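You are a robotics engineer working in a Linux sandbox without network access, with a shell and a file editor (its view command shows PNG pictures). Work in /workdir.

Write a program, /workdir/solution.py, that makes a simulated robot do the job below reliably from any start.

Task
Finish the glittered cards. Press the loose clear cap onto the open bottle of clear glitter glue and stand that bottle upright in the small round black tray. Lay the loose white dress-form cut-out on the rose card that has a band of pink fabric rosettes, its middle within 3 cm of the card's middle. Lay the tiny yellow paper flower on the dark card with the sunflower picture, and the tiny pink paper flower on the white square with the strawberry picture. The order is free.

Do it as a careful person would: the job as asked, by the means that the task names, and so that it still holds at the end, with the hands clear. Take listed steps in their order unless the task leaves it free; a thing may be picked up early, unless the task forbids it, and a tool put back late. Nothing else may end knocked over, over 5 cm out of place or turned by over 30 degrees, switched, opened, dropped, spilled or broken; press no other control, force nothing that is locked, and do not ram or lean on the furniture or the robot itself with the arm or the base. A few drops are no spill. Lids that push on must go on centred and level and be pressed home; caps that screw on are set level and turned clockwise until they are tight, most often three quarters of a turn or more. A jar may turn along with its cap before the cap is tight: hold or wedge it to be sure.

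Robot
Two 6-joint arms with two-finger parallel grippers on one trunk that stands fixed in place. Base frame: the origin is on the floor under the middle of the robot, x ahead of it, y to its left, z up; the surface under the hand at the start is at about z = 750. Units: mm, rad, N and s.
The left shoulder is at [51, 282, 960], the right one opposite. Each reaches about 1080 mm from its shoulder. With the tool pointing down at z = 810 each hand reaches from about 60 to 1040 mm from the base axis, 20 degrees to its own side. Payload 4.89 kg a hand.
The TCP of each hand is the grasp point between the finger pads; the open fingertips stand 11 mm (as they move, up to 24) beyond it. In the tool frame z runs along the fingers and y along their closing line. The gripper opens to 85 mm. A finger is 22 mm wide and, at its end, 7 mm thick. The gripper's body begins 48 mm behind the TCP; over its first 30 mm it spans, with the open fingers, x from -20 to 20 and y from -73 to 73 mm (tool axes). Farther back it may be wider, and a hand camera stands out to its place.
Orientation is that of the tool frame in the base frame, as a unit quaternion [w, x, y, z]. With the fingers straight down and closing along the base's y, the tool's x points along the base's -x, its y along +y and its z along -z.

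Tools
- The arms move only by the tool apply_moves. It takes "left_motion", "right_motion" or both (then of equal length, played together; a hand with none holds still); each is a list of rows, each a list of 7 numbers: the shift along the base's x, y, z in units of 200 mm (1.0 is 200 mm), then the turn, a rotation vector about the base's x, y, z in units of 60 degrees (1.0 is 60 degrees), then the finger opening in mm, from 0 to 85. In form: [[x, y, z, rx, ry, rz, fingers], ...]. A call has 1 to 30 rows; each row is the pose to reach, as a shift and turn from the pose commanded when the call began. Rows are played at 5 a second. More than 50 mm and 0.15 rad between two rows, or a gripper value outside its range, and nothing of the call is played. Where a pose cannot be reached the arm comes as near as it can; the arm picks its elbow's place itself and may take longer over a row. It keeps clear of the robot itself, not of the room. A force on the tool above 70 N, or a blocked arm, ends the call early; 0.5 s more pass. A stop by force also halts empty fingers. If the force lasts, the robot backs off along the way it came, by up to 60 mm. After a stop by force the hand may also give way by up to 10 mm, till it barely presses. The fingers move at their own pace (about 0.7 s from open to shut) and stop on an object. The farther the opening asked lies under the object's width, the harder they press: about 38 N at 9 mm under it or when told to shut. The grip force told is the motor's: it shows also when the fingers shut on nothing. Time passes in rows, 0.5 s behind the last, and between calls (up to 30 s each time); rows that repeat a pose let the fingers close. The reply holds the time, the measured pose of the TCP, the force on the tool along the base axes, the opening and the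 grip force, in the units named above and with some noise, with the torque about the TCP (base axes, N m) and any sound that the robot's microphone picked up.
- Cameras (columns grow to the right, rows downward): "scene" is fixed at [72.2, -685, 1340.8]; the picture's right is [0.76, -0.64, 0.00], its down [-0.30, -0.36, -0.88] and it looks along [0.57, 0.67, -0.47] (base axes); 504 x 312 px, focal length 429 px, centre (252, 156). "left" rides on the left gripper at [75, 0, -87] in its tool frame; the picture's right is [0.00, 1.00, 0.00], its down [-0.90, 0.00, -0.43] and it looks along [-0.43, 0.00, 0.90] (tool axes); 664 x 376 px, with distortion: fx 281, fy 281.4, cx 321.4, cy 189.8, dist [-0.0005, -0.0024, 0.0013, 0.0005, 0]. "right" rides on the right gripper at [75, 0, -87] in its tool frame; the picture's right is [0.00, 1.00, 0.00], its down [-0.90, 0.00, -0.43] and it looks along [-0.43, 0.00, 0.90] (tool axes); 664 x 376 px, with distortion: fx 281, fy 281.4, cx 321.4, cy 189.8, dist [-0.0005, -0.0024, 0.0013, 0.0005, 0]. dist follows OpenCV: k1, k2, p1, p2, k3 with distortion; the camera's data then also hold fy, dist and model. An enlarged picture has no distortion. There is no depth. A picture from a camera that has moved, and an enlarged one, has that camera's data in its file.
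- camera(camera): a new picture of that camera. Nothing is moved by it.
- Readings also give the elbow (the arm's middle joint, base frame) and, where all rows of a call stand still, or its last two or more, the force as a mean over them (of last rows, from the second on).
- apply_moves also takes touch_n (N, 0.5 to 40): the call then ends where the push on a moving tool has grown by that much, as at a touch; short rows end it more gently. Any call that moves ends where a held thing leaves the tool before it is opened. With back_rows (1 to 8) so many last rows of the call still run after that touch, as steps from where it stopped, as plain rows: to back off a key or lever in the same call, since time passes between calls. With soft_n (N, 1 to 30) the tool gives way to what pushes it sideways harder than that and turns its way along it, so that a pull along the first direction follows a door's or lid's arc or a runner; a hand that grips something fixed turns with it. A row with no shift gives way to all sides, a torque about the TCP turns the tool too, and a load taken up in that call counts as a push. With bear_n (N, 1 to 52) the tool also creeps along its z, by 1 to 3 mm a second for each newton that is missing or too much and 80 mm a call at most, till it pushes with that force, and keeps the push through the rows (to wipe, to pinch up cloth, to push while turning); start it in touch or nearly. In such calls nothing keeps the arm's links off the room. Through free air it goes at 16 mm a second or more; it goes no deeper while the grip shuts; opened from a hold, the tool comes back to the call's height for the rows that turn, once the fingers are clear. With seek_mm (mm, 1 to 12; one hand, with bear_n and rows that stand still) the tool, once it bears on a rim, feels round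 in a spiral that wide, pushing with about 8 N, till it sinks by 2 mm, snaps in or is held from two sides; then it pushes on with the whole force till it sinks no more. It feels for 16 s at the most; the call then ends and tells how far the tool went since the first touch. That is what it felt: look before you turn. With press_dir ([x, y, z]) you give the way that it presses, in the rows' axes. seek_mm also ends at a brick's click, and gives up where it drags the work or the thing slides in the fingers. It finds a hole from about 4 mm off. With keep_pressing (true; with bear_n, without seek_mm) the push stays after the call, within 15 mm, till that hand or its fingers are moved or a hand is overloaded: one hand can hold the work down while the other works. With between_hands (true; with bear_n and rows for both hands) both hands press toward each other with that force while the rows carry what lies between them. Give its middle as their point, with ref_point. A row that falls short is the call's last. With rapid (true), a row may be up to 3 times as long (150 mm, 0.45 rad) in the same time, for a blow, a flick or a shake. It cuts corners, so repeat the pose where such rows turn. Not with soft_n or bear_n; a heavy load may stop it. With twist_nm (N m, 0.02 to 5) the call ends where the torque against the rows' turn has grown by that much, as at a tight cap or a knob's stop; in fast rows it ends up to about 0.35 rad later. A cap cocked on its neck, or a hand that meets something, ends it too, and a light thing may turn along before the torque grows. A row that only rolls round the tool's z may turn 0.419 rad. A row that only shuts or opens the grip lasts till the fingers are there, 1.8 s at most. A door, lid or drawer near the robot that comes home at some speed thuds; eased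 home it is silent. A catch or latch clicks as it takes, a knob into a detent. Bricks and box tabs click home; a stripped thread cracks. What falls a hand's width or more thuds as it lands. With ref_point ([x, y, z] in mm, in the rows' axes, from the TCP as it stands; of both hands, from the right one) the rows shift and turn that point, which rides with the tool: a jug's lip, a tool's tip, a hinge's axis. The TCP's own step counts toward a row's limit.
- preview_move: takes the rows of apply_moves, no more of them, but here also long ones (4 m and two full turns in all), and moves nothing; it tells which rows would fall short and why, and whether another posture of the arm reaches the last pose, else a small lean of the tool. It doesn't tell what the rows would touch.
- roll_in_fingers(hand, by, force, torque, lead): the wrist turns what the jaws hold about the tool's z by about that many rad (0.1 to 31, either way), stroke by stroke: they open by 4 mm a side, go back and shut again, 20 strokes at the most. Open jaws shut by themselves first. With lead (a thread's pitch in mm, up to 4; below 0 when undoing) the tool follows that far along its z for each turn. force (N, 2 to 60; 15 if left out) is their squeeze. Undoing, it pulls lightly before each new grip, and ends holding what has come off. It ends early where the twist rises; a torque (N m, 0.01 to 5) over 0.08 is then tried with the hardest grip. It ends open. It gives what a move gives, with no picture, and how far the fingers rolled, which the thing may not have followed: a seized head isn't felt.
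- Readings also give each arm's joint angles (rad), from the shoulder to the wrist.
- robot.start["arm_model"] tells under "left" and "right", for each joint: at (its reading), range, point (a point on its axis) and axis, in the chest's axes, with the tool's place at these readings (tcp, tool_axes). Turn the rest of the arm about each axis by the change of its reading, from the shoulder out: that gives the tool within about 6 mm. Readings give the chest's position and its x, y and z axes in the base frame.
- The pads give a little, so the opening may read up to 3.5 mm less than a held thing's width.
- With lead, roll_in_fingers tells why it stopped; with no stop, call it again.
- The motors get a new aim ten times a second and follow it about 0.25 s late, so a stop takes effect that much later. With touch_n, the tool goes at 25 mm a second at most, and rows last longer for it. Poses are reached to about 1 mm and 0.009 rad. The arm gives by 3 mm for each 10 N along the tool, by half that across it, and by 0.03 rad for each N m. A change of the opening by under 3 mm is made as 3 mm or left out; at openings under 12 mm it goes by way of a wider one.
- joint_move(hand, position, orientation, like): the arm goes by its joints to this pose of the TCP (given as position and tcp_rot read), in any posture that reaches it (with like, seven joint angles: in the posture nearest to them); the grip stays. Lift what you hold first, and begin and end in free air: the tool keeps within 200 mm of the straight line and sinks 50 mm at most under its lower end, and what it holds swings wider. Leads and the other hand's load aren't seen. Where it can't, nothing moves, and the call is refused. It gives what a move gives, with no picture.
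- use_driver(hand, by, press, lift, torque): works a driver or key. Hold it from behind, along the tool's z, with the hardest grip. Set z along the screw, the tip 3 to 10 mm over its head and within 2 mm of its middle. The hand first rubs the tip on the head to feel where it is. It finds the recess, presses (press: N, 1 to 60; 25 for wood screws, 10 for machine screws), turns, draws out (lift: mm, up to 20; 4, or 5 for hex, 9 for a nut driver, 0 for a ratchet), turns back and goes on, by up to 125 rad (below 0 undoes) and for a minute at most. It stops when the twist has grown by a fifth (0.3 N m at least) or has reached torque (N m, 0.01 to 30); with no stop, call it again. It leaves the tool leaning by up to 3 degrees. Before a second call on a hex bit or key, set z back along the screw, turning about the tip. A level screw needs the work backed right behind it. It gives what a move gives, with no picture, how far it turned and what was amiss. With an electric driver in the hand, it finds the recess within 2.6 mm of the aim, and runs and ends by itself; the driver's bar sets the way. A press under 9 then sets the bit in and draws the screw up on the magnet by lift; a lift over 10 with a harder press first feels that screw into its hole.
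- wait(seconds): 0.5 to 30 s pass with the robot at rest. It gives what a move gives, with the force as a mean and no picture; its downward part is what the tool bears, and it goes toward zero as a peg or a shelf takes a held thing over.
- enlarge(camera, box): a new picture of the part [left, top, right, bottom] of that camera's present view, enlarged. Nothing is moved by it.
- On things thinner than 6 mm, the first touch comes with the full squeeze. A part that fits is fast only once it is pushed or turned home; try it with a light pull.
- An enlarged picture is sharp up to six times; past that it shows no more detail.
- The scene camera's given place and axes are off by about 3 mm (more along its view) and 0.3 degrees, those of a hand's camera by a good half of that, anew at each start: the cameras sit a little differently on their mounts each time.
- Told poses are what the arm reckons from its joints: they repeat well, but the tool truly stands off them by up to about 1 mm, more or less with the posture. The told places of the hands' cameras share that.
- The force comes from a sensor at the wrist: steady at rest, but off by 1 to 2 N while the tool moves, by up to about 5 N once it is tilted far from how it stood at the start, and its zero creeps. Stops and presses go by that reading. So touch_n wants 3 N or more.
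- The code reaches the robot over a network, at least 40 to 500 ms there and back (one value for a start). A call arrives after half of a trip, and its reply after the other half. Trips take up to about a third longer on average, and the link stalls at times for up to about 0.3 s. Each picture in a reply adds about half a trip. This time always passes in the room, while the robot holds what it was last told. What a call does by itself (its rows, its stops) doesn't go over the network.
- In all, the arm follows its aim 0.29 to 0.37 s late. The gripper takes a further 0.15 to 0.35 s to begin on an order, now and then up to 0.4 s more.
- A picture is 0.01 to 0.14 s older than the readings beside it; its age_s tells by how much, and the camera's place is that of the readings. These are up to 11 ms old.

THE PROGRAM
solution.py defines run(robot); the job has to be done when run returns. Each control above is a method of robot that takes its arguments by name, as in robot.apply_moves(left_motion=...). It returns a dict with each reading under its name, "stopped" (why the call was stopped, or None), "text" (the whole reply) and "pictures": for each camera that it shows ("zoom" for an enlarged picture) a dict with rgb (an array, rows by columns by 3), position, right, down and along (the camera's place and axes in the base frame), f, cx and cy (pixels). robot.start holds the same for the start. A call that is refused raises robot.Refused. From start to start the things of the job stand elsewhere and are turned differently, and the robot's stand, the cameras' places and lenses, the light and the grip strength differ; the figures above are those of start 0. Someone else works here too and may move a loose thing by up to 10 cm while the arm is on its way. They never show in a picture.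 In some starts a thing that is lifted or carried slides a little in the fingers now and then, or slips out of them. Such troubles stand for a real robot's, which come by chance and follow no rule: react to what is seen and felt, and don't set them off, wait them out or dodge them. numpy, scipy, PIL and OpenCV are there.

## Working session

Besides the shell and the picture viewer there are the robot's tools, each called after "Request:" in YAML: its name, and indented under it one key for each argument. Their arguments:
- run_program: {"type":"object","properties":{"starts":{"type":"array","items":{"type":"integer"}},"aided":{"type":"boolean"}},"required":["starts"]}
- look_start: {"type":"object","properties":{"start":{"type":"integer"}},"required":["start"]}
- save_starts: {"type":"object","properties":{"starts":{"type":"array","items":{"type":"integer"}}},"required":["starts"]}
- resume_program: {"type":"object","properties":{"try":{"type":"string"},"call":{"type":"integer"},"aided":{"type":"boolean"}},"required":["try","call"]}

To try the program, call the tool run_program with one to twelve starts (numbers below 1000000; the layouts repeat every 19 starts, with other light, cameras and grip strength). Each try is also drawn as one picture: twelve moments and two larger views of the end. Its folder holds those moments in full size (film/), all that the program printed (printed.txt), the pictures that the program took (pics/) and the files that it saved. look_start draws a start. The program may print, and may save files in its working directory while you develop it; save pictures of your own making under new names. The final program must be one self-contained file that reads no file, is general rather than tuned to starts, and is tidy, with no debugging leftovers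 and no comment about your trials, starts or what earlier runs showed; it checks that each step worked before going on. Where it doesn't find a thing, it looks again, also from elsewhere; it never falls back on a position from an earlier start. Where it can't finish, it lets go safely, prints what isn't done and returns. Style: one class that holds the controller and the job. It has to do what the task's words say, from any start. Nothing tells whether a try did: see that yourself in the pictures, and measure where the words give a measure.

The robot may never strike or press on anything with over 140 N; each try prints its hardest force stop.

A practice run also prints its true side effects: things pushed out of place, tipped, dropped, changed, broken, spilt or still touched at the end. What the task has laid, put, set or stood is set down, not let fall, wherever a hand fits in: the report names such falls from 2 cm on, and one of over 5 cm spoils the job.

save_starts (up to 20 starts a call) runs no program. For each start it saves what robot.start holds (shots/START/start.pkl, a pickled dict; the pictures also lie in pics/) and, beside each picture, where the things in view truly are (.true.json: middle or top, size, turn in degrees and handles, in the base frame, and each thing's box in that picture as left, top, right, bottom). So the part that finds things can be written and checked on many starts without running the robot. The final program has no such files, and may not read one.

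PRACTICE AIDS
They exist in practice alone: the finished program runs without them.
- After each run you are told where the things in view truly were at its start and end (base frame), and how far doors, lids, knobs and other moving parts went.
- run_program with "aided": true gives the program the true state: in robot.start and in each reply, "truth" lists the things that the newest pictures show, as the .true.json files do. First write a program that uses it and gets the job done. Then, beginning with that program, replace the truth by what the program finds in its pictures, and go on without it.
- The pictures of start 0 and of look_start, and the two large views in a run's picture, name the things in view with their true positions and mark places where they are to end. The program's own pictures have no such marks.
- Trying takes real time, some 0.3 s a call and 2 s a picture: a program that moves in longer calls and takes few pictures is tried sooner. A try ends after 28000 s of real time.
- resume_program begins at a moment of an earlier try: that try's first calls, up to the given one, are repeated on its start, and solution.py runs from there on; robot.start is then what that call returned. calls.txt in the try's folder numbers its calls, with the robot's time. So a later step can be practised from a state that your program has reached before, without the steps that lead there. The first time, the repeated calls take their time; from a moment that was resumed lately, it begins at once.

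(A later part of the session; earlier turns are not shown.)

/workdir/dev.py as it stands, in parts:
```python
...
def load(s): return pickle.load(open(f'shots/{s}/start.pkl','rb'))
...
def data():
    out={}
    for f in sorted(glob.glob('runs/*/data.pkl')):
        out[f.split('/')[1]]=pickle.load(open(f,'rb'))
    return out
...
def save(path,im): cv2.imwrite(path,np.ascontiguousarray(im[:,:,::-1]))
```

```bash
cd /workdir && ls && cat vis.py
```

```text
base.txt
dev.py
ev1.py
mont.py
pics
runs
shots
solution.py
start0
tab.py
vis.py
import cv2
import numpy as np

def box(u0, u1, v0, v1):
    return np.array([[u0, v0], [u1, v0], [u1, v1], [u0, v1]], float)

def oval(u, v, ru, rv=None, corners=24):
    turn = (np.arange(corners) + 0.5) * 2 * np.pi / corners
    return np.stack([u + ru * np.cos(turn), v + (rv or ru) * np.sin(turn)], 1)

def mirrored(half):
    half = np.array(half, float)
    return np.vstack([half, half[::-1] * [1, -1]])

DESK = (70, 54, 43)
DRESS = [(-42, 10.6), (-38, 4), (-30, 2.7), (-20, 2.7), (-18.5, 13.5), (-13, 14.7), (-4, 13.3), (4, 9.8), (10, 8.2),
         (14, 9), (20, 12), (25, 13.3), (30, 13), (31.5, 4.2), (36, 2.4), (42, 2.4)]
BOTTLE = [(0, 11.5), (1.5, 12.6), (44, 12.6), (50, 10), (63.5, 10), (65, 9), (65, 4.5), (68, 4.4), (82, 1.2)]
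CAP = [(0, 7.1), (2, 6.9), (9, 6.7), (12, 5.8), (15.5, 3), (19, 2.9), (21, 1.9)]
PETALS = oval(0, 0, 1, corners=30) * (9.2 + 1.1 * np.cos((np.arange(30) + 0.5) * np.pi / 3))[:, None]
LOOKS = {
    'pink flower': dict(patches=[(PETALS, (184, 137, 144))], z=3, turn=72, grain=1.2, fine=0.6),
    'yellow flower': dict(patches=[(PETALS, (172, 155, 108))], z=3, turn=72, grain=1.2, fine=0.6),
    'dress form': dict(patches=[(mirrored(DRESS), (196, 187, 181))], z=3, turn=360, grain=2, fine=0.6),
    'rose card': dict(patches=[(box(-70, 70, -54, 54), (203, 193, 193)), (box(-72, -37, -57, 57), (223, 182, 185)),
                               (oval(-7, -24, 26), (214, 172, 168)),
                               (np.array([(15, -54), (70, -54), (70, -2), (45, -14), (25, -30)]), (133, 130, 132))],
                      z=10, turn=360, grain=3.5, fine=1.5),
    'sunflower card': dict(patches=[(box(-52, 52, -56, 56), (60, 57, 53)), (box(-30, 46, -50, 1), (173, 174, 165)),
                                    (box(-17, 46, 4, 51), (103, 105, 75))], z=2, turn=360, grain=3, fine=1.2),
    'strawberry square': dict(patches=[(box(-37.5, 37.5, -39, 39), (195, 184, 182)), (box(-34.5, 34.5, -36, 36), (60, 59, 63)),
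                                       (box(-31, 31, -32.5, 32.5), (195, 184, 180)), (oval(10, 6, 11, 16), (131, 130, 94)),
                                       (oval(-8, 6, 7, 17), (150, 67, 62))],
                              z=1, turn=360, grain=2.5, fine=1),
    'tray': dict(patches=[(oval(0, 0, 46, corners=8), (28, 26, 27))], z=13, turn=45, grain=2.5, fine=1.2),
    'bottle': dict(profile=BOTTLE, colour=(163, 162, 157), z=41, turn=0, grain=1.5, fine=0.3),
    'cap': dict(profile=CAP, colour=(96, 87, 81), z=10, turn=0, grain=1, fine=0.25),
    'lying bottle': dict(profile=BOTTLE, colour=(163, 162, 157), z=12.6, turn=360, grain=2, fine=0.6),
    'lying cap': dict(profile=CAP, colour=(96, 87, 81), z=7, turn=360, grain=1, fine=0.3),
}

class V:
    desk = 750.0

    @staticmethod
    def project(picture, points):
        ray = np.asarray(points, float) - picture['position']
        depth = np.maximum(ray @ picture['along'], 1e-3)
        x, y = ray @ picture['right'] / depth, ray @ picture['down'] / depth
        if 'dist' in picture:
            k1, k2, p1, p2, k3 = picture['dist']
            r2 = np.minimum(x * x + y * y, 3)
            radial = 1 + r2 * (k1 + r2 * (k2 + r2 * k3))
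            x, y = (x * radial + 2 * p1 * x * y + p2 * (r2 + 2 * x * x), y * radial + p1 * (r2 + 2 * y * y) + 2 * p2 * x * y)
        return np.stack([picture['cx'] + picture['f'] * x, picture['cy'] + picture.get('fy', picture['f']) * y], -1)

    def top_view(self, picture, corner, shape, z, step):
        x, y = np.mgrid[:shape[0], :shape[1]] * step
        points = np.stack([x + corner[0], y + corner[1], np.full(shape, z)], -1)
        pixels = self.project(picture, points).astype(np.float32)
        rgb = picture['rgb'].astype(np.float32)
        shrink = step * picture['f'] / np.linalg.norm(points[shape[0] // 2, shape[1] // 2] - picture['position'])
        if shrink > 1.2:
            rgb = cv2.GaussianBlur(rgb, (0, 0), 0.4 * shrink)
        view = cv2.remap(rgb, pixels, None, cv2.INTER_LINEAR, borderMode=cv2.BORDER_REPLICATE)
        seen = ((pixels >= 0) & (pixels < rgb.shape[1::-1])).all(-1)
        return view, seen

    @staticmethod
    def edges(rgb, blur):
        light = cv2.GaussianBlur(np.log(rgb.mean(-1) + 10), (0, 0), blur)
        slope = np.stack([cv2.Sobel(light, cv2.CV_32F, 0, 1), cv2.Sobel(light, cv2.CV_32F, 1, 0)], -1) / 8
        return slope / np.sqrt((slope ** 2).sum(-1, keepdims=True) + 0.04 ** 2)

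    @staticmethod
    def tint(rgb):
        rgb = np.log(np.asarray(rgb, float) + 10)
        return rgb[..., ::2] - rgb[..., 1:2]

    def outline(self, look, centre, angle, eye):
        cos, sin = np.cos(angle), np.sin(angle)
        if 'patches' in look:
            return [(shape @ [[cos, sin], [-sin, cos]], index) for index, (shape, _) in enumerate(look['patches'])]
        axes = np.array([[0, 0, 1], [-sin, cos, 0], [cos, sin, 0]]) if look['turn'] else np.eye(3)
        middle = look['profile'][-1][0] / 2 if look['turn'] else look['z']
        ring = oval(0, 0, 1)
        rings = np.array([np.column_stack([ring * r, np.full(len(ring), h - middle)]) for h, r in look['profile']]) @ axes
        eye = eye - centre
        flat = eye[:2] + (rings[..., :2] - eye[:2]) * (eye[2] / (eye[2] - rings[..., 2:]))
        return [(cv2.convexHull(np.vstack(pair).astype(np.float32))[:, 0], 0) for pair in zip(flat, flat[1:])]

    def template(self, look, centre, angle, eye, step):
        shapes = self.outline(look, centre, angle, eye)
        half = int(max(np.abs(shape).max() for shape, _ in shapes) / step) + 4
        size = 2 * half + 1
        labels = np.zeros((3 * size, 3 * size), np.uint8)
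        for shape, index in shapes:
            cv2.fillPoly(labels, [np.rint((shape[:, ::-1] / step + half) * 3 + 1).astype(np.int32)], index + 1)
        colours = [colour for _, colour in look['patches']] if 'patches' in look else [look['colour']]
        paint = cv2.resize(np.float32([DESK] + colours)[labels], (size, size), interpolation=cv2.INTER_AREA)
        edges = self.edges(paint, 0.5)
        edges *= (edges ** 2).sum(-1, keepdims=True)
        return edges / np.linalg.norm(edges, axis=-1).sum(), labels[1::3, 1::3], np.array(colours)

    def match(self, picture, name, area, step, angles, lift=0.0):
        look, eye = LOOKS[name], picture['position']
        z = self.desk + look['z'] + lift
        low, high = np.array(area, float)
        cells = np.rint((high - low) / step).astype(int) + 1
        pad = int(110 / step) if name != 'cap' else int(45 / step)
        view, seen = self.top_view(picture, low - pad * step, tuple(cells + 2 * pad), z, step)
        edges = self.edges(view, 1.0) * seen[..., None]
        tile = cells.max() if 'patches' in look else int(1100 / look['z'])
        found = []
        for i, j in np.ndindex(*-(-cells // tile)):
            first = np.array([i, j]) * tile
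            count = np.minimum(tile, cells - first)
            middle = first + count // 2
            if 'profile' in look and not seen[tuple(middle + pad)]:
                continue
            for angle in angles:
                model, labels, colours = self.template(look, np.array([*(low + middle * step), z]), angle, eye, step)
                a, b = first + pad - len(model) // 2
                if min(a, b) < 0:
                    continue
                scores = cv2.matchTemplate(edges[a:a + count[0] + len(model) - 1, b:b + count[1] + len(model) - 1], model, cv2.TM_CCORR)
                peaks = np.argwhere((scores > 0.25) & (scores >= cv2.dilate(scores, np.ones((9, 9)))))
                for p, q in sorted(peaks, key=lambda peak: -scores[tuple(peak)])[:max(4, 60 // len(angles))]:
                    patch = view[a + p:a + p + len(model), b + q:b + q + len(model)]
                    means = np.array([patch[labels == k].mean(0) for k in range(len(colours) + 1)])
                    miss = ((self.tint(means[1:]) - self.tint(colours)) ** 2).sum(1).mean()
                    found.append(dict(name=name, xy=low + (first + (p, q)) * step, angle=angle, edge=scores[p, q], means=means,
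                                      score=scores[p, q] * np.exp(-miss / 0.04)))
        distinct = []
        for one in sorted(found, key=lambda one: -one['score']):
            if all(np.linalg.norm(one['xy'] - other['xy']) > 15 for other in distinct):
                distinct.append(one)
        return distinct

    def search(self, picture, name, area):
        look = LOOKS[name]
        stride = {0: 1, 45: 11.25, 72: 18, 360: 7.5}[look['turn']]
        return self.match(picture, name, area, look['grain'], np.radians(np.arange(0, look['turn'] or 1, stride)))

    def refine(self, picture, rough, lift=0.0):
        look = LOOKS[rough['name']]
        for step, reach, spread in ((look['grain'] * 0.6, 12, 4), (look['fine'], 4, 1.5), (look['fine'], 1.5, 1)):
            angles = rough['angle'] + np.radians(spread * np.arange(-3, 4) if look['turn'] else [0])
            found = self.match(picture, rough['name'], (rough['xy'] - reach, rough['xy'] + reach), step, angles, lift)
            if not found:
                return None
            rough = found[0]
        return rough
```

```bash
cd /workdir && cat dev.py && cat base.txt && cat ev1.py && cat mont.py && cat solution.py | head -150
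```

```text
import json,pickle,numpy as np,cv2
def load(s): return pickle.load(open(f'shots/{s}/start.pkl','rb'))
def ray(p,u,v):
    d=np.array(p['along'])+np.array(p['right'])*(u-p['cx'])/p['f']+np.array(p['down'])*(v-p['cy'])/p.get('fy',p['f'])
    return np.array(p['position'],float),d/np.linalg.norm(d)
def tri(rs):
    A=np.zeros((3,3));b=np.zeros(3)
    for o,d in rs:
        M=np.eye(3)-np.outer(d,d);A+=M;b+=M@o
    return np.linalg.solve(A,b)
def truth(s):
    out={}
    for c in ['scene','left','right']:
        for t in json.load(open(f'shots/{s}/pics/000_{c}.true.json'))['things']:
            out[(t['name'],tuple(t.get('centre',t.get('top'))))]=t
    return list(out.values())
def off(s):
    t=[t for t in truth(s) if t['name']=='paint tray'][0]
    return np.array(t['top'])-[884,167,757]
def pic(path):
    p=json.load(open(path.replace('.png','.json')))
    for k in ['position','right','down','along']: p[k]=np.array(p[k],float)
    p['rgb']=cv2.imread(path)[:,:,::-1].copy()
    return p
def proj(p,P):
    d=np.array(P,float)-p['position'];z=d@p['along']
    return np.stack([p['cx']+p['f']*(d@p['right'])/z,p['cy']+p.get('fy',p['f'])*(d@p['down'])/z],-1)
def onz(p,u,v,z):
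    o,d=ray(p,u,v);return o+d*(z-o[2])/d[2]
import glob
def data():
    out={}
    for f in sorted(glob.glob('runs/*/data.pkl')):
        out[f.split('/')[1]]=pickle.load(open(f,'rb'))
    return out
def ortho(p,c,half,z,res):
    g=np.arange(-half,half+res/2,res);Y,X=np.meshgrid(c[1]+g,c[0]+g)
    uv=proj(p,np.stack([X,Y,np.full_like(X,z)],-1)).astype(np.float32)
    return cv2.remap(p['rgb'],uv[...,0],uv[...,1],cv2.INTER_LINEAR)
def save(path,im): cv2.imwrite(path,np.ascontiguousarray(im[:,:,::-1]))
import numpy as np, time, pickle
from scipy.spatial.transform import Rotation as Rot
DOWN=Rot.from_quat([0,1,0,0])
def q2r(q): return Rot.from_quat([q[1],q[2],q[3],q[0]])
def ori(yaw=0,pitch=0): return Rot.from_euler('z',yaw,degrees=True)*Rot.from_euler('y',pitch,degrees=True)*DOWN
class C:
    def __init__(s,robot):
        s.r=robot;s.last=robot.start;s.gap={'left':85,'right':85};s.pic={}
    def pos(s,h): return np.array(s.last[h+'_position'])
    def rep(s,h,tag=''):
        L=s.last
        print(tag,h,L[h+'_position'],'F',L[h+'_contact_force'],'gap',L[h+'_finger_gap'],L[h+'_grasp_force'],L['clock'],[l[:110] for l in L['text'].split('\n') if not l.startswith(('left','right','chest','clock'))])
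    def move(s,h,p,R=None,gap=None,step=35,hold=0,**kw):
        p0=s.pos(h);R0=q2r(s.last[h+'_tcp_rot'])
        if gap is not None: s.gap[h]=gap
        d=np.array(p)-p0;w=np.zeros(3) if R is None else (R*R0.inv()).as_rotvec()
        n=int(min(30-hold,max(2,np.ceil(np.linalg.norm(d)/step),np.ceil(np.linalg.norm(w)/.13))))
        rows=[[*(d*k/n/200),*(w*k/n/(np.pi/3)),s.gap[h]] for k in range(1,n+1)]
        rows=[[float(x) for x in r] for r in rows]
        rows+=[rows[-1]]*hold
        s.last=s.r.apply_moves(**{h+'_motion':rows},**kw)
        s.rep(h,'move %s'%np.round(p,1))
        return s.last
    def grip(s,h,g):
        s.gap[h]=g
        s.last=s.r.apply_moves(**{h+'_motion':[[0,0,0,0,0,0,float(g)]]*3});s.rep(h,'grip %s'%g)
    def look(s,h):
        r=s.r.camera(camera=h);s.pic[h]=r['pictures'][h];s.truth=r.get('truth');return s.pic[h]
    def zoom(s,h,P,mm):
        p=s.look(h);d=np.array(P)-p['position'];z=d@p['along']
        u=p['cx']+p['f']*(d@p['right'])/z;v=p['cy']+p['f']*(d@p['down'])/z;r=mm/2*p['f']/z
        r=max(r,31)
        return s.r.enlarge(camera=h,box=[int(max(0,u-r*1.76)),int(max(0,v-r)),int(min(664,u+r*1.76)),int(min(376,v+r))])['pictures']['zoom']
import sys,time
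from dev import *
from vis import *
D=data();v=V()
K=[('pink flower','pink',0),('yellow flower','yellow',0),('dress form','dress',0),('rose card','rose',16),('sunflower card','sun',-2),('strawberry square','straw',-10),('tray','tray',0),('bottle','bottle',0),('cap','cap',0)]
for name,k,ang in K:
    if len(sys.argv)>1 and k not in sys.argv: continue
    t0=time.time();n=0;out=[];fl=[];fine=[];err=[]
    for r,(P,log) in D.items():
        o=P['tray']-[884,167,760];row=[]
        for t,h,g,p in log:
            if t in('near','far'):
                area=([200,-600],[600,500]) if t=='near' else ([480,-600],[980,500])
                F=v.search(p,name,area);n+=1
                tr=[f for f in F if np.linalg.norm(f['xy']-P[k][:2])<14]
                fa=[f for f in F if np.linalg.norm(f['xy']-P[k][:2])>=30]
                row.append(tr[0]['score'] if tr else 0)
                if fa: fl.append((round(float(fa[0]['score']),2),tuple((fa[0]['xy']-o[:2]).astype(int).tolist())))
            elif t.endswith(':'+k):
                f=v.refine(p,dict(name=name,xy=P[k][:2]+[4,-3],angle=np.radians(ang+3)))
                fine.append(round(float(f['score']),2) if f else 0)
                if f and t.startswith('hover'): err.append(np.round([*(f['xy']-P[k][:2]),np.degrees(f['angle'])-ang],1).tolist())
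        out.append(np.round(sorted(row)[::-1][:2],2).tolist())
    print(name,'%.2fs'%((time.time()-t0)/n));print('  true',[[round(x,2) for x in o] for o in out]);print('  false',sorted(fl)[::-1][:7]);print('  fine',fine);print('  err',err)
import sys,glob
from PIL import Image,ImageDraw
def mont(files,out,cols=2,scale=1):
    ims=[Image.open(f).convert('RGB') for f in files]
    ims=[i.resize((int(i.width*scale),int(i.height*scale)),Image.LANCZOS) if scale!=1 else i for i in ims]
    w=max(i.width for i in ims);h=max(i.height for i in ims)
    M=Image.new('RGB',(w*cols,h*((len(ims)+cols-1)//cols)))
    for k,(i,f) in enumerate(zip(ims,files)):
        M.paste(i,(k%cols*w,k//cols*h));ImageDraw.Draw(M).text((k%cols*w+3,k//cols*h+2),'/'.join(f.split('/')[-3:]),fill=(0,255,0))
    M.save(out)
if __name__=='__main__':
    mont(sys.argv[4:],sys.argv[1],int(sys.argv[2]),float(sys.argv[3]))
import numpy as np, time, pickle
from scipy.spatial.transform import Rotation as Rot
DOWN=Rot.from_quat([0,1,0,0])
def q2r(q): return Rot.from_quat([q[1],q[2],q[3],q[0]])
def ori(yaw=0,pitch=0): return Rot.from_euler('z',yaw,degrees=True)*Rot.from_euler('y',pitch,degrees=True)*DOWN
class C:
    def __init__(s,robot):
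        s.r=robot;s.last=robot.start;s.gap={'left':85,'right':85};s.pic={}
    def pos(s,h): return np.array(s.last[h+'_position'])
    def rep(s,h,tag=''):
        L=s.last
        print(tag,h,L[h+'_position'],'F',L[h+'_contact_force'],'gap',L[h+'_finger_gap'],L[h+'_grasp_force'],L['clock'],[l[:110] for l in L['text'].split('\n') if not l.startswith(('left','right','chest','clock'))])
    def move(s,h,p,R=None,gap=None,step=35,hold=0,**kw):
        p0=s.pos(h);R0=q2r(s.last[h+'_tcp_rot'])
        if gap is not None: s.gap[h]=gap
        d=np.array(p)-p0;w=np.zeros(3) if R is None else (R*R0.inv()).as_rotvec()
        n=int(min(30-hold,max(2,np.ceil(np.linalg.norm(d)/step),np.ceil(np.linalg.norm(w)/.13))))
        rows=[[*(d*k/n/200),*(w*k/n/(np.pi/3)),s.gap[h]] for k in range(1,n+1)]
        rows=[[float(x) for x in r] for r in rows]
        rows+=[rows[-1]]*hold
        s.last=s.r.apply_moves(**{h+'_motion':rows},**kw)
        s.rep(h,'move %s'%np.round(p,1))
        return s.last
    def grip(s,h,g):
        s.gap[h]=g
        s.last=s.r.apply_moves(**{h+'_motion':[[0,0,0,0,0,0,float(g)]]*3});s.rep(h,'grip %s'%g)
    def look(s,h):
        r=s.r.camera(camera=h);s.pic[h]=r['pictures'][h];s.truth=r.get('truth');return s.pic[h]
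    def zoom(s,h,P,mm):
        p=s.look(h);d=np.array(P)-p['position'];z=d@p['along']
        u=p['cx']+p['f']*(d@p['right'])/z;v=p['cy']+p['f']*(d@p['down'])/z;r=mm/2*p['f']/z
        r=max(r,31)
        return s.r.enlarge(camera=h,box=[int(max(0,u-r*1.76)),int(max(0,v-r)),int(min(664,u+r*1.76)),int(min(376,v+r))])['pictures']['zoom']
def run(robot):
    c=C(robot)
    T=[t for t in robot.start['truth'] if t['name']=='paint tray' and 'top' in t][0]['top']
    o=np.array(T)-[884,167,757]
    B=[t for t in robot.start['truth'] if t['name']=='glitter glue bottle' and t['centre'][0]<700][0]['centre']
    P=dict(cap=o+[500,-200,758],bottle=np.array(B),pink=o+[480,-20,753],yellow=o+[580,-20,753],dress=o+[538,80,753],rose=o+[825,28,758],sun=o+[758,-99,752],straw=o+[876,-184,751],tray=o+[884,167,760])
    S=dict(cap=60,bottle=120,pink=60,yellow=60,dress=130,rose=220,sun=200,straw=140,tray=140)
    log=[]
    def look(h,tag):
        p=c.look(h);log.append((tag,h,c.gap[h],p));return p
    def zoom(h,k,tag):
        p=c.pic[h];d=P[k]-p['position'];z=d@p['along']
        u=p['cx']+p['f']*(d@p['right'])/z;v=p['cy']+p['f']*(d@p['down'])/z;r=max(31,S[k]/2*p['f']/z)
        if not(10<u<654 and 10<v<300): return
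        u=np.clip(u,r*1.76,664-r*1.76);v=np.clip(v,r,376-r)
        q=robot.enlarge(camera=h,box=[int(max(0,u-r*1.76)),int(max(0,v-r)),int(min(664,u+r*1.76)),int(min(376,v+r))])['pictures']['zoom']
        log.append((tag+':'+k,h,c.gap[h],q))
    c.move('right',[330,-260,1020],ori(0,0),step=45)
    c.move('left',[330,200,1020],ori(0,0),step=45)
    look('right','near');look('left','near')
    for k in ['cap','bottle']: zoom('right',k,'near')
    for k in ['pink','dress']: zoom('left',k,'near')
    c.move('right',[560,-260,1020],ori(0,-20),step=45)
    c.move('left',[560,200,1020],ori(0,-20),step=45)
    look('right','far');look('left','far')
    for k in ['sun','straw']: zoom('right',k,'far')
    for k in ['rose','tray']: zoom('left',k,'far')
    c.move('left',[400,450,950],ori(0,0),step=45)
    c.move('right',[500,-260,875],ori(0,0),step=45)
    for k in ['cap','bottle','pink','yellow','sun','straw']:
        c.move('right',[P[k][0],P[k][1],875],ori(0,0),step=45)
        look('right','hover '+k);zoom('right',k,'hover')
    c.move('right',[500,-400,875],ori(0,0),step=45)
    c.move('right',[400,-450,950],ori(0,0),step=45)
    for k in ['dress','rose','tray']:
        c.move('left',[P[k][0],P[k][1],875],ori(0,0),step=45)
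        look('left','hover '+k);zoom('left',k,'hover')
    pickle.dump((P,log),open('data.pkl','wb'))
```

View /workdir/start0/pics/000_scene.png

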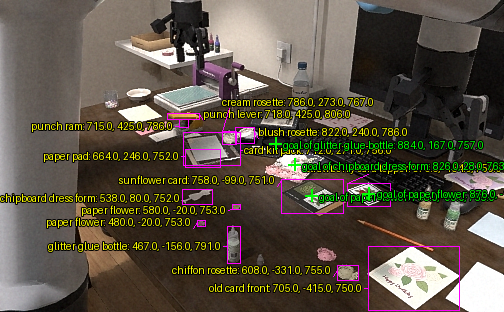

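```bash
cd /workdir && cat > /tmp/m1.py <<'E'
import sys;sys.path.insert(0,'/workdir')
from dev import *
D=data()
P,log=D['006_start1']
ims=[p['rgb'] for t,h,g,p in log if t in('near','far')]
save('/tmp/a.png',np.vstack([np.hstack(ims[:2][::-1]),np.hstack(ims[2:][::-1])][::-1]))
print([(t,h,p['rgb'].shape) for t,h,g,p in log])
print(P)
E
python3 /tmp/m1.py; ls runs; ls runs/005*; python3 -c "
import pickle;s=pickle.load(open('shots/0/start.pkl','rb'));print(s.keys());print(s['text']);print(s['arm_model'])"
```

```text
[('near', 'right', (376, 664, 3)), ('near', 'left', (376, 664, 3)), ('near:cap', 'right', (377, 664, 3)), ('near:bottle', 'right', (377, 664, 3)), ('near:pink', 'left', (377, 664, 3)), ('near:dress', 'left', (377, 664, 3)), ('far', 'right', (376, 664, 3)), ('far', 'left', (376, 664, 3)), ('far:sun', 'right', (377, 664, 3)), ('far:straw', 'right', (377, 664, 3)), ('far:rose', 'left', (377, 664, 3)), ('far:tray', 'left', (377, 664, 3)), ('hover cap', 'right', (376, 664, 3)), ('hover:cap', 'right', (377, 664, 3)), ('hover bottle', 'right', (376, 664, 3)), ('hover:bottle', 'right', (377, 664, 3)), ('hover pink', 'right', (376, 664, 3)), ('hover:pink', 'right', (377, 664, 3)), ('hover yellow', 'right', (376, 664, 3)), ('hover:yellow', 'right', (377, 664, 3)), ('hover sun', 'right', (376, 664, 3)), ('hover:sun', 'right', (377, 664, 3)), ('hover straw', 'right', (376, 664, 3)), ('hover:straw', 'right', (377, 664, 3)), ('hover dress', 'left', (376, 664, 3)), ('hover:dress', 'left', (377, 664, 3)), ('hover rose', 'left', (376, 664, 3)), ('hover:rose', 'left', (377, 664, 3)), ('hover tray', 'left', (376, 664, 3)), ('hover:tray', 'left', (377, 664, 3))]
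{'cap': array([ 400., -100.,  758.]), 'bottle': array([ 356., -245.,  791.]), 'pink': array([380.,  80., 753.]), 'yellow': array([480.,  80., 753.]), 'dress': array([438., 180., 753.]), 'rose': array([725., 128., 758.]), 'sun': array([658.,   1., 752.]), 'straw': array([776., -84., 751.]), 'tray': array([784., 267., 760.])}
002_start0
003_start0
004_start0
005_start0
006_start1
006_start10
006_start13
006_start16
006_start17
006_start3
006_start5
006_start9
calls.txt
film
film.png
pics
printed.txt
solution.py
dict_keys(['stopped', 'text', 'clock', 'left_position', 'left_tcp_rot', 'left_contact_force', 'left_torque', 'left_finger_gap', 'left_grasp_force', 'left_joint angles', 'left_elbow', 'right_position', 'right_tcp_rot', 'right_contact_force', 'right_torque', 'right_finger_gap', 'right_grasp_force', 'right_joint angles', 'right_elbow', 'chest position', 'chest axes', 'pictures', 'arm_model'])
clock: 0.0
left_position: [645.9, 248.9, 1034.6]
left_tcp_rot: [0.0, 0.001, 1.0, 0.0]
left_contact_force: [0.0, 0.0, 0.0]
left_torque: [0.0, 0.0, 0.0]
left_finger_gap: 85.1
left_grasp_force: 0.1
left_joint angles: [0.063, 0.272, 0.0, 1.538, 1.812, 1.571, 0.061]
left_elbow: [173.9, 406.0, 1368.9]
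right_position: [648.4, -409.9, 1049.5]
right_tcp_rot: [0.001, 0.001, 1.0, 0.0]
right_contact_force: [0.0, 0.0, 0.0]
right_torque: [0.0, 0.0, 0.0]
right_finger_gap: 85.1
right_grasp_force: 0.0
right_joint angles: [-0.213, 0.213, 0.0, 1.574, 1.787, 1.571, -0.211]
right_elbow: [149.0, -432.1, 1375.1]
chest position: [0.0, 0.1, 960.1]
chest axes: [[1.0, -0.0002, 0.0], [0.0002, 1.0, 0.0], [0.0, 0.0, 1.0]]
{'left': {'at': [0.06248, 0.27297, 0.0, 1.53694, 1.81095, 1.5708, 0.06144], 'range': [[-2.96706, 2.96706], [-1.65806, 1.95477], [0.0, 0.0], [0.03491, 2.86234], [-1.15192, 4.76475], [-2.96706, 2.96706], [-3.05433, 3.05433]], 'point': [[60.0, 420.0, 0.0], [51.4, 282.3, 0.0], [51.4, 282.3, 0.0], [173.9, 405.8, 409.3], [554.0, 382.0, 316.4], [546.1, 255.3, 316.4], [646.0, 249.0, 216.5]], 'axis': [[0.0, 0.0, -1.0], [0.0625, 0.998, 0.0], [0.0, 0.0, 0.0], [0.0625, 0.998, 0.0], [-0.0625, -0.998, 0.0], [0.998, -0.0625, 0.0009], [-0.0009, 0.0, 1.0]], 'slides': [False, False, False, False, False, False, False], 'tcp': [646.1, 249.0, 74.4], 'tool_axes': [[-1.0, 0.001, -0.0009], [0.001, 1.0, 0.0], [0.0009, 0.0, -1.0]]}, 'right': {'at': [-0.21276, 0.21276, 0.0, 1.57359, 1.78757, 1.57027, -0.21206], 'range': [[-2.96706, 2.96706], [-1.65806, 1.95477], [0.0, 0.0], [0.03491, 2.86234], [-1.15192, 4.76475], [-2.96706, 2.96706], [-3.05433, 3.05433]], 'point': [[60.0, -420.0, 0.0], [89.1, -285.1, 0.0], [89.1, -285.1, 0.0], [149.2, -432.1, 415.4], [523.5, -513.0, 331.5], [550.3, -388.8, 331.5], [648.2, -409.9, 231.6]], 'axis': [[0.0, 0.0, 1.0], [0.2111, 0.9775, 0.0], [0.0, 0.0, 0.0], [0.2111, 0.9775, 0.0], [-0.2111, -0.9775, 0.0], [-0.9775, 0.2111, -0.0011], [0.0012, 0.0003, -1.0]], 'slides': [False, False, False, False, False, False, False], 'tcp': [648.4, -409.9, 89.6], 'tool_axes': [[-1.0, 0.0007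, -0.0012], [0.0007, 1.0, 0.0003], [0.0012, 0.0003, -1.0]]}}
```

View /tmp/a.png

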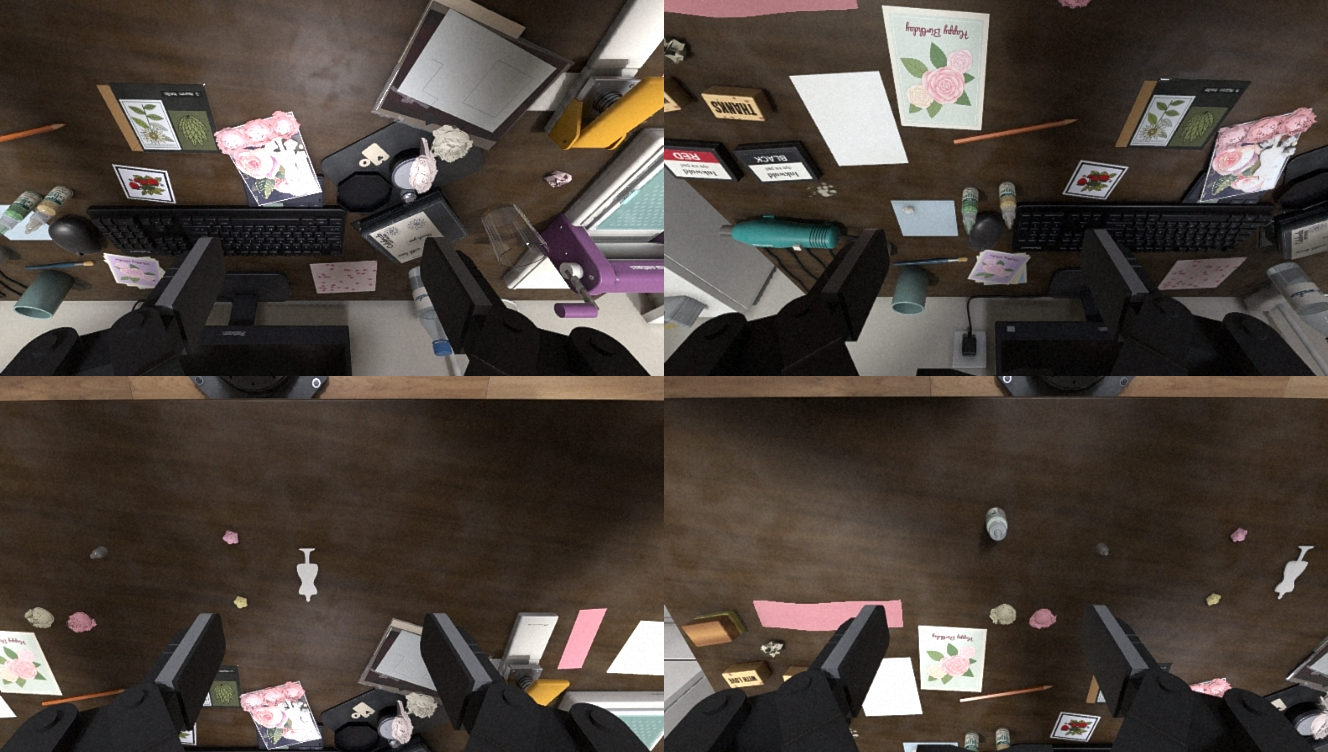

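```bash
cd /workdir && cat > /tmp/m1.py <<'E'
import sys;sys.path.insert(0,'/workdir')
from dev import *
D=data()
P,log=D['006_start1']
L={t:p['rgb'][:376] for t,h,g,p in log}
save('/tmp/a.png',np.vstack([np.hstack([L['hover '+k],L['hover:'+k]]) for k in ['cap','bottle','rose','tray']]))
E
python3 /tmp/m1.py; cat runs/005_start0/printed.txt | cut -c1-220 | head -80
```

```text
move [ 500 -200  880] right [499.6, -199.9, 879.8] F [0.1, -0.1, 0.3] gap 30.5 0.0 2.5 []
move [ 500 -200  800] right [500.5, -199.5, 800.3] F [0.2, -0.3, 0.2] gap 30.5 0.0 3.9 []
move [ 500.  -200.   776.5] right [499.6, -200.3, 776.9] F [0.2, -0.1, 0.0] gap 30.5 0.1 5.6 []
grip 3 right [499.6, -200.3, 776.9] F [0.0, -0.2, -0.1] gap 13.7 37.2 7.4 []
move [ 500 -200  800] right [500.2, -200.3, 799.2] F [-0.2, -0.2, -0.2] gap 13.7 36.4 8.8 []
move [ 500 -200  870] right [499.8, -200.4, 869.9] F [0.3, 0.1, -0.4] gap 13.7 36.8 10.4 []
move [ 467 -156  865] right [466.9, -155.7, 865.5] F [0.4, -0.2, 0.3] gap 13.7 36.8 11.6 []
TRUTH [('glitter glue bottle', [467.0, -156.0, 791.0], -171.0, 0, [750.0, 832.0]), ('glitter glue cap', [466.0, -156.0, 850.0], -91.0, 5, [839.0, 862.0])]
move [ 467 -156  850] right [467.4, -155.7, 850.0] F [0.6, 0.2, 0.3] gap 13.7 36.1 13.9 []
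move [ 467 -156  835] right [467.2, -155.6, 842.5] F [0.1, -0.4, 0.8] gap 13.7 36.7 16.2 ['stopped in row 7 (right hand): the force on the tool changed by as much as was asked; the commanded pose now l']
TRUTH [('glitter glue bottle', [467.0, -156.0, 791.0], -171.0, 0, [750.0, 833.0]), ('glitter glue cap', [466.0, -156.0, 827.0], -91.0, 5, [816.0, 838.0])]
bear 5 right [467.6, -155.7, 841.9] F [-0.4, -0.5, 5.0] gap 13.7 36.7 18.5 []
bear 10 right [468.0, -155.8, 840.5] F [-0.6, -0.4, 8.5] gap 13.7 36.9 20.5 []
bear 15 right [467.8, -156.0, 840.5] F [-0.6, -0.1, 15.7] gap 13.7 36.3 22.5 ['heard: snap']
bear 20 right [467.8, -155.6, 840.3] F [0.1, -0.7, 20.0] gap 13.7 36.2 24.4 []
bear 25 right [468.5, -155.3, 840.2] F [-1.0, -1.0, 25.2] gap 13.7 36.9 26.4 []
bear 30 right [468.8, -155.1, 840.3] F [-0.9, -0.7, 30.0] gap 13.7 36.2 28.4 []
bear 35 right [469.2, -155.1, 839.8] F [-1.6, -0.8, 35.1] gap 13.7 36.3 30.3 []
TRUTH [('glitter glue bottle', [469.0, -155.0, 791.0], -173.0, 1, [750.0, 832.0]), ('glitter glue cap', [469.0, -155.0, 825.0], -93.0, 1, [814.0, 836.0])]
move [ 469.2 -155.1  849.8] right [468.4, -155.3, 840.2] F [1.0, -0.3, 10.4] gap 13.7 36.3 32.5 []
move [ 468.4 -155.3  848.2] right [466.9, -156.1, 843.9] F [0.1, -0.1, -0.3] gap 13.7 36.4 34.0 []
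TRUTH [('glitter glue bottle', [467.0, -156.0, 795.0], -173.0, 1, [753.0, 836.0]), ('glitter glue cap', [467.0, -156.0, 829.0], -93.0, 1, [818.0, 840.0])]
move [ 466.9 -156.1  828.9] right [467.6, -156.1, 840.4] F [0.1, 0.1, 1.0] gap 13.7 36.2 35.9 ['stopped in row 4 (right hand): the force on the tool changed by as much as was asked; the commanded pose now l']
grip 30 right [467.7, -156.1, 840.4] F [0.1, 0.0, -0.2] gap 30.5 0.1 37.7 []
move [ 467 -156  900] right [466.4, -155.6, 900.2] F [-0.1, 0.1, -0.5] gap 30.5 0.0 38.8 []
TRUTH [('glitter glue bottle', [468.0, -156.0, 791.0], -173.0, 0, [750.0, 832.0]), ('glitter glue cap', [468.0, -156.0, 826.0], -93.0, 0, [815.0, 836.0])]
move [480 -20 900] right [480.0, -20.0, 900.0] F [-0.1, 0.4, -0.2] gap 30.5 0.0 41.6 []
move [480 -20 785] right [480.2, -20.2, 784.9] F [0.3, 0.1, -0.1] gap 30.5 0.2 43.2 []
move [480 -20 765] right [480.1, -20.0, 773.5] F [0.3, 0.5, 0.6] gap 30.5 0.1 45.0 ['stopped in row 6 (right hand): the force on the tool changed by as much as was asked; the commanded pose now l']
move [480.1 -20.  774.5] right [479.7, -20.0, 774.5] F [0.6, 0.3, -0.3] gap 30.5 0.1 46.2 []
grip 10 right [479.7, -20.0, 774.6] F [0.4, 0.3, -0.4] gap 19.6 31.1 48.0 []
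move [480 -20 790] right [480.1, -20.0, 789.9] F [0.3, 0.3, -0.4] gap 19.6 31.1 49.3 []
TRUTH [('paper flower', [580.0, -20.0, 753.0], -90.0, 0, [750.0, 755.0]), ('sunflower card', [758.0, -99.0, 751.0], -92.0, 0, [751.0, 752.0]), ('paper flower', [480.0, -20.0, 768.0], -90.0, 0, [765.0, 770.0])]
move [ 700 -100  790] right [700.6, -100.6, 789.8] F [0.4, 0.6, -0.2] gap 19.6 30.6 52.9 []
move [ 876 -184  790] right [875.4, -183.9, 789.9] F [0.0, 0.2, -0.6] gap 19.6 30.7 55.6 []
move [ 876 -184  765] right [876.1, -183.3, 775.4] F [-0.2, 0.2, 0.7] gap 19.6 30.8 57.5 ['stopped in row 7 (right hand): the force on the tool changed by as much as was asked; the commanded pose now l']
move [ 876.1 -183.3  776.4] right [875.9, -183.2, 776.1] F [-0.1, 0.5, -0.3] gap 19.6 30.9 58.7 []
grip 30 right [875.8, -183.3, 776.2] F [0.1, 0.4, 0.0] gap 30.5 0.1 60.4 []
move [ 876 -184  830] right [876.0, -184.5, 830.0] F [0.3, 0.1, -0.3] gap 30.5 0.1 61.6 []
TRUTH [('paper flower', [580.0, -20.0, 753.0], -90.0, 0, [750.0, 755.0]), ('sunflower card', [758.0, -99.0, 751.0], -92.0, 0, [751.0, 752.0]), ('paper flower', [876.0, -183.0, 753.0], -90.0, 0, [751.0, 756.0]), ('strawbe
move [580 -20 860] right [579.8, -19.8, 859.8] F [-0.2, -0.1, 0.1] gap 30.5 0.0 64.5 []
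move [580 -20 785] right [580.5, -20.0, 785.5] F [0.3, 0.4, -0.5] gap 30.5 0.1 65.9 []
move [580 -20 765] right [580.0, -19.9, 773.4] F [0.2, 0.2, 0.9] gap 30.5 0.1 67.8 ['stopped in row 7 (right hand): the force on the tool changed by as much as was asked; the commanded pose now l']
move [580.  -19.9 774.4] right [579.6, -20.2, 774.4] F [0.0, 0.1, -0.1] gap 30.5 0.1 68.9 []
grip 10 right [579.7, -20.4, 774.5] F [0.2, -0.7, 0.7] gap 19.6 31.6 70.9 []
move [580 -20 790] right [580.6, -19.0, 789.8] F [0.0, 0.6, -0.3] gap 19.6 31.1 72.1 []
move [758 -99 790] right [757.6, -100.4, 789.9] F [0.2, 0.5, 0.0] gap 19.6 31.5 75.1 []
move [758 -99 765] right [758.2, -99.0, 776.8] F [-0.4, 0.1, 0.8] gap 19.6 31.1 76.9 ['stopped in row 6 (right hand): the force on the tool changed by as much as was asked; the commanded pose now l']
move [758.2 -99.  777.8] right [757.6, -99.0, 777.8] F [0.0, 0.0, 0.3] gap 19.6 31.3 78.1 []
grip 30 right [757.7, -99.0, 777.8] F [-0.2, 0.1, 0.3] gap 30.5 0.0 79.8 []
move [758 -99 850] right [757.8, -99.1, 850.1] F [0.1, 0.4, -0.1] gap 30.5 0.1 81.2 []
TRUTH [('paper flower', [758.0, -99.0, 755.0], -90.0, 0, [752.0, 757.0]), ('sunflower card', [759.0, -99.0, 751.0], -91.0, 0, [751.0, 752.0]), ('paper flower', [876.0, -183.0, 753.0], -90.0, 0, [751.0, 756.0]), ('strawbe
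move [ 600 -450  950] right [599.8, -449.8, 949.4] F [0.1, 0.2, -0.6] gap 30.5 0.1 84.5 []
move [ 467 -156  900] left [466.8, -156.6, 899.8] F [-0.2, -0.2, 0.4] gap 50.4 0.0 88.1 []
move [ 467 -156  802] left [467.1, -155.5, 802.4] F [-0.1, -0.3, 0.5] gap 50.4 0.1 90.3 []
grip 14 left [467.1, -155.5, 802.4] F [0.0, -0.2, 0.6] gap 25.2 36.5 92.2 []
move [ 467 -156  825] left [467.2, -155.5, 824.7] F [0.2, -0.1, -0.3] gap 25.2 36.2 93.8 []
TRUTH [('glitter glue bottle', [468.0, -156.0, 814.0], -173.0, 0, [772.0, 855.0]), ('glitter glue cap', [468.0, -156.0, 848.0], -93.0, 0, [838.0, 859.0]), ('glitter glue cap', [888.0, -325.0, 826.0], -102.0, 0, [815.0, 8
move [700 150 825] left [700.5, 149.8, 824.5] F [-0.2, -0.4, 0.0] gap 25.2 36.6 98.8 []
move [884 167 830] left [883.4, 167.0, 830.3] F [-0.3, -0.3, 0.1] gap 25.2 36.6 101.6 []
move [884 167 795] left [883.4, 167.2, 808.9] F [0.2, 0.0, 1.1] gap 25.2 36.8 103.9 ['stopped in row 8 (left hand): the force on the tool changed by as much as was asked; the commanded pose now li']
grip 40 left [883.3, 167.2, 808.9] F [0.0, 0.1, 0.8] gap 40.0 0.0 105.7 []
move [884 167 870] left [884.6, 166.8, 870.0] F [0.2, -0.1, 0.0] gap 40.0 0.1 106.8 []
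move [780 167 870] left [780.1, 166.9, 869.9] F [0.1, -0.4, 0.2] gap 40.0 0.0 108.2 []
TRUTH [('glitter glue bottle', [884.0, 167.0, 798.0], -143.0, 0, [757.0, 839.0]), ('paint tray', None, -90.0, None, None), ('glitter glue cap', [884.0, 167.0, 832.0], -63.0, 0, [822.0, 843.0])]
move [600 250 950] left [599.3, 249.9, 949.9] F [0.3, -0.3, 0.4] gap 40.0 0.1 110.5 []
```

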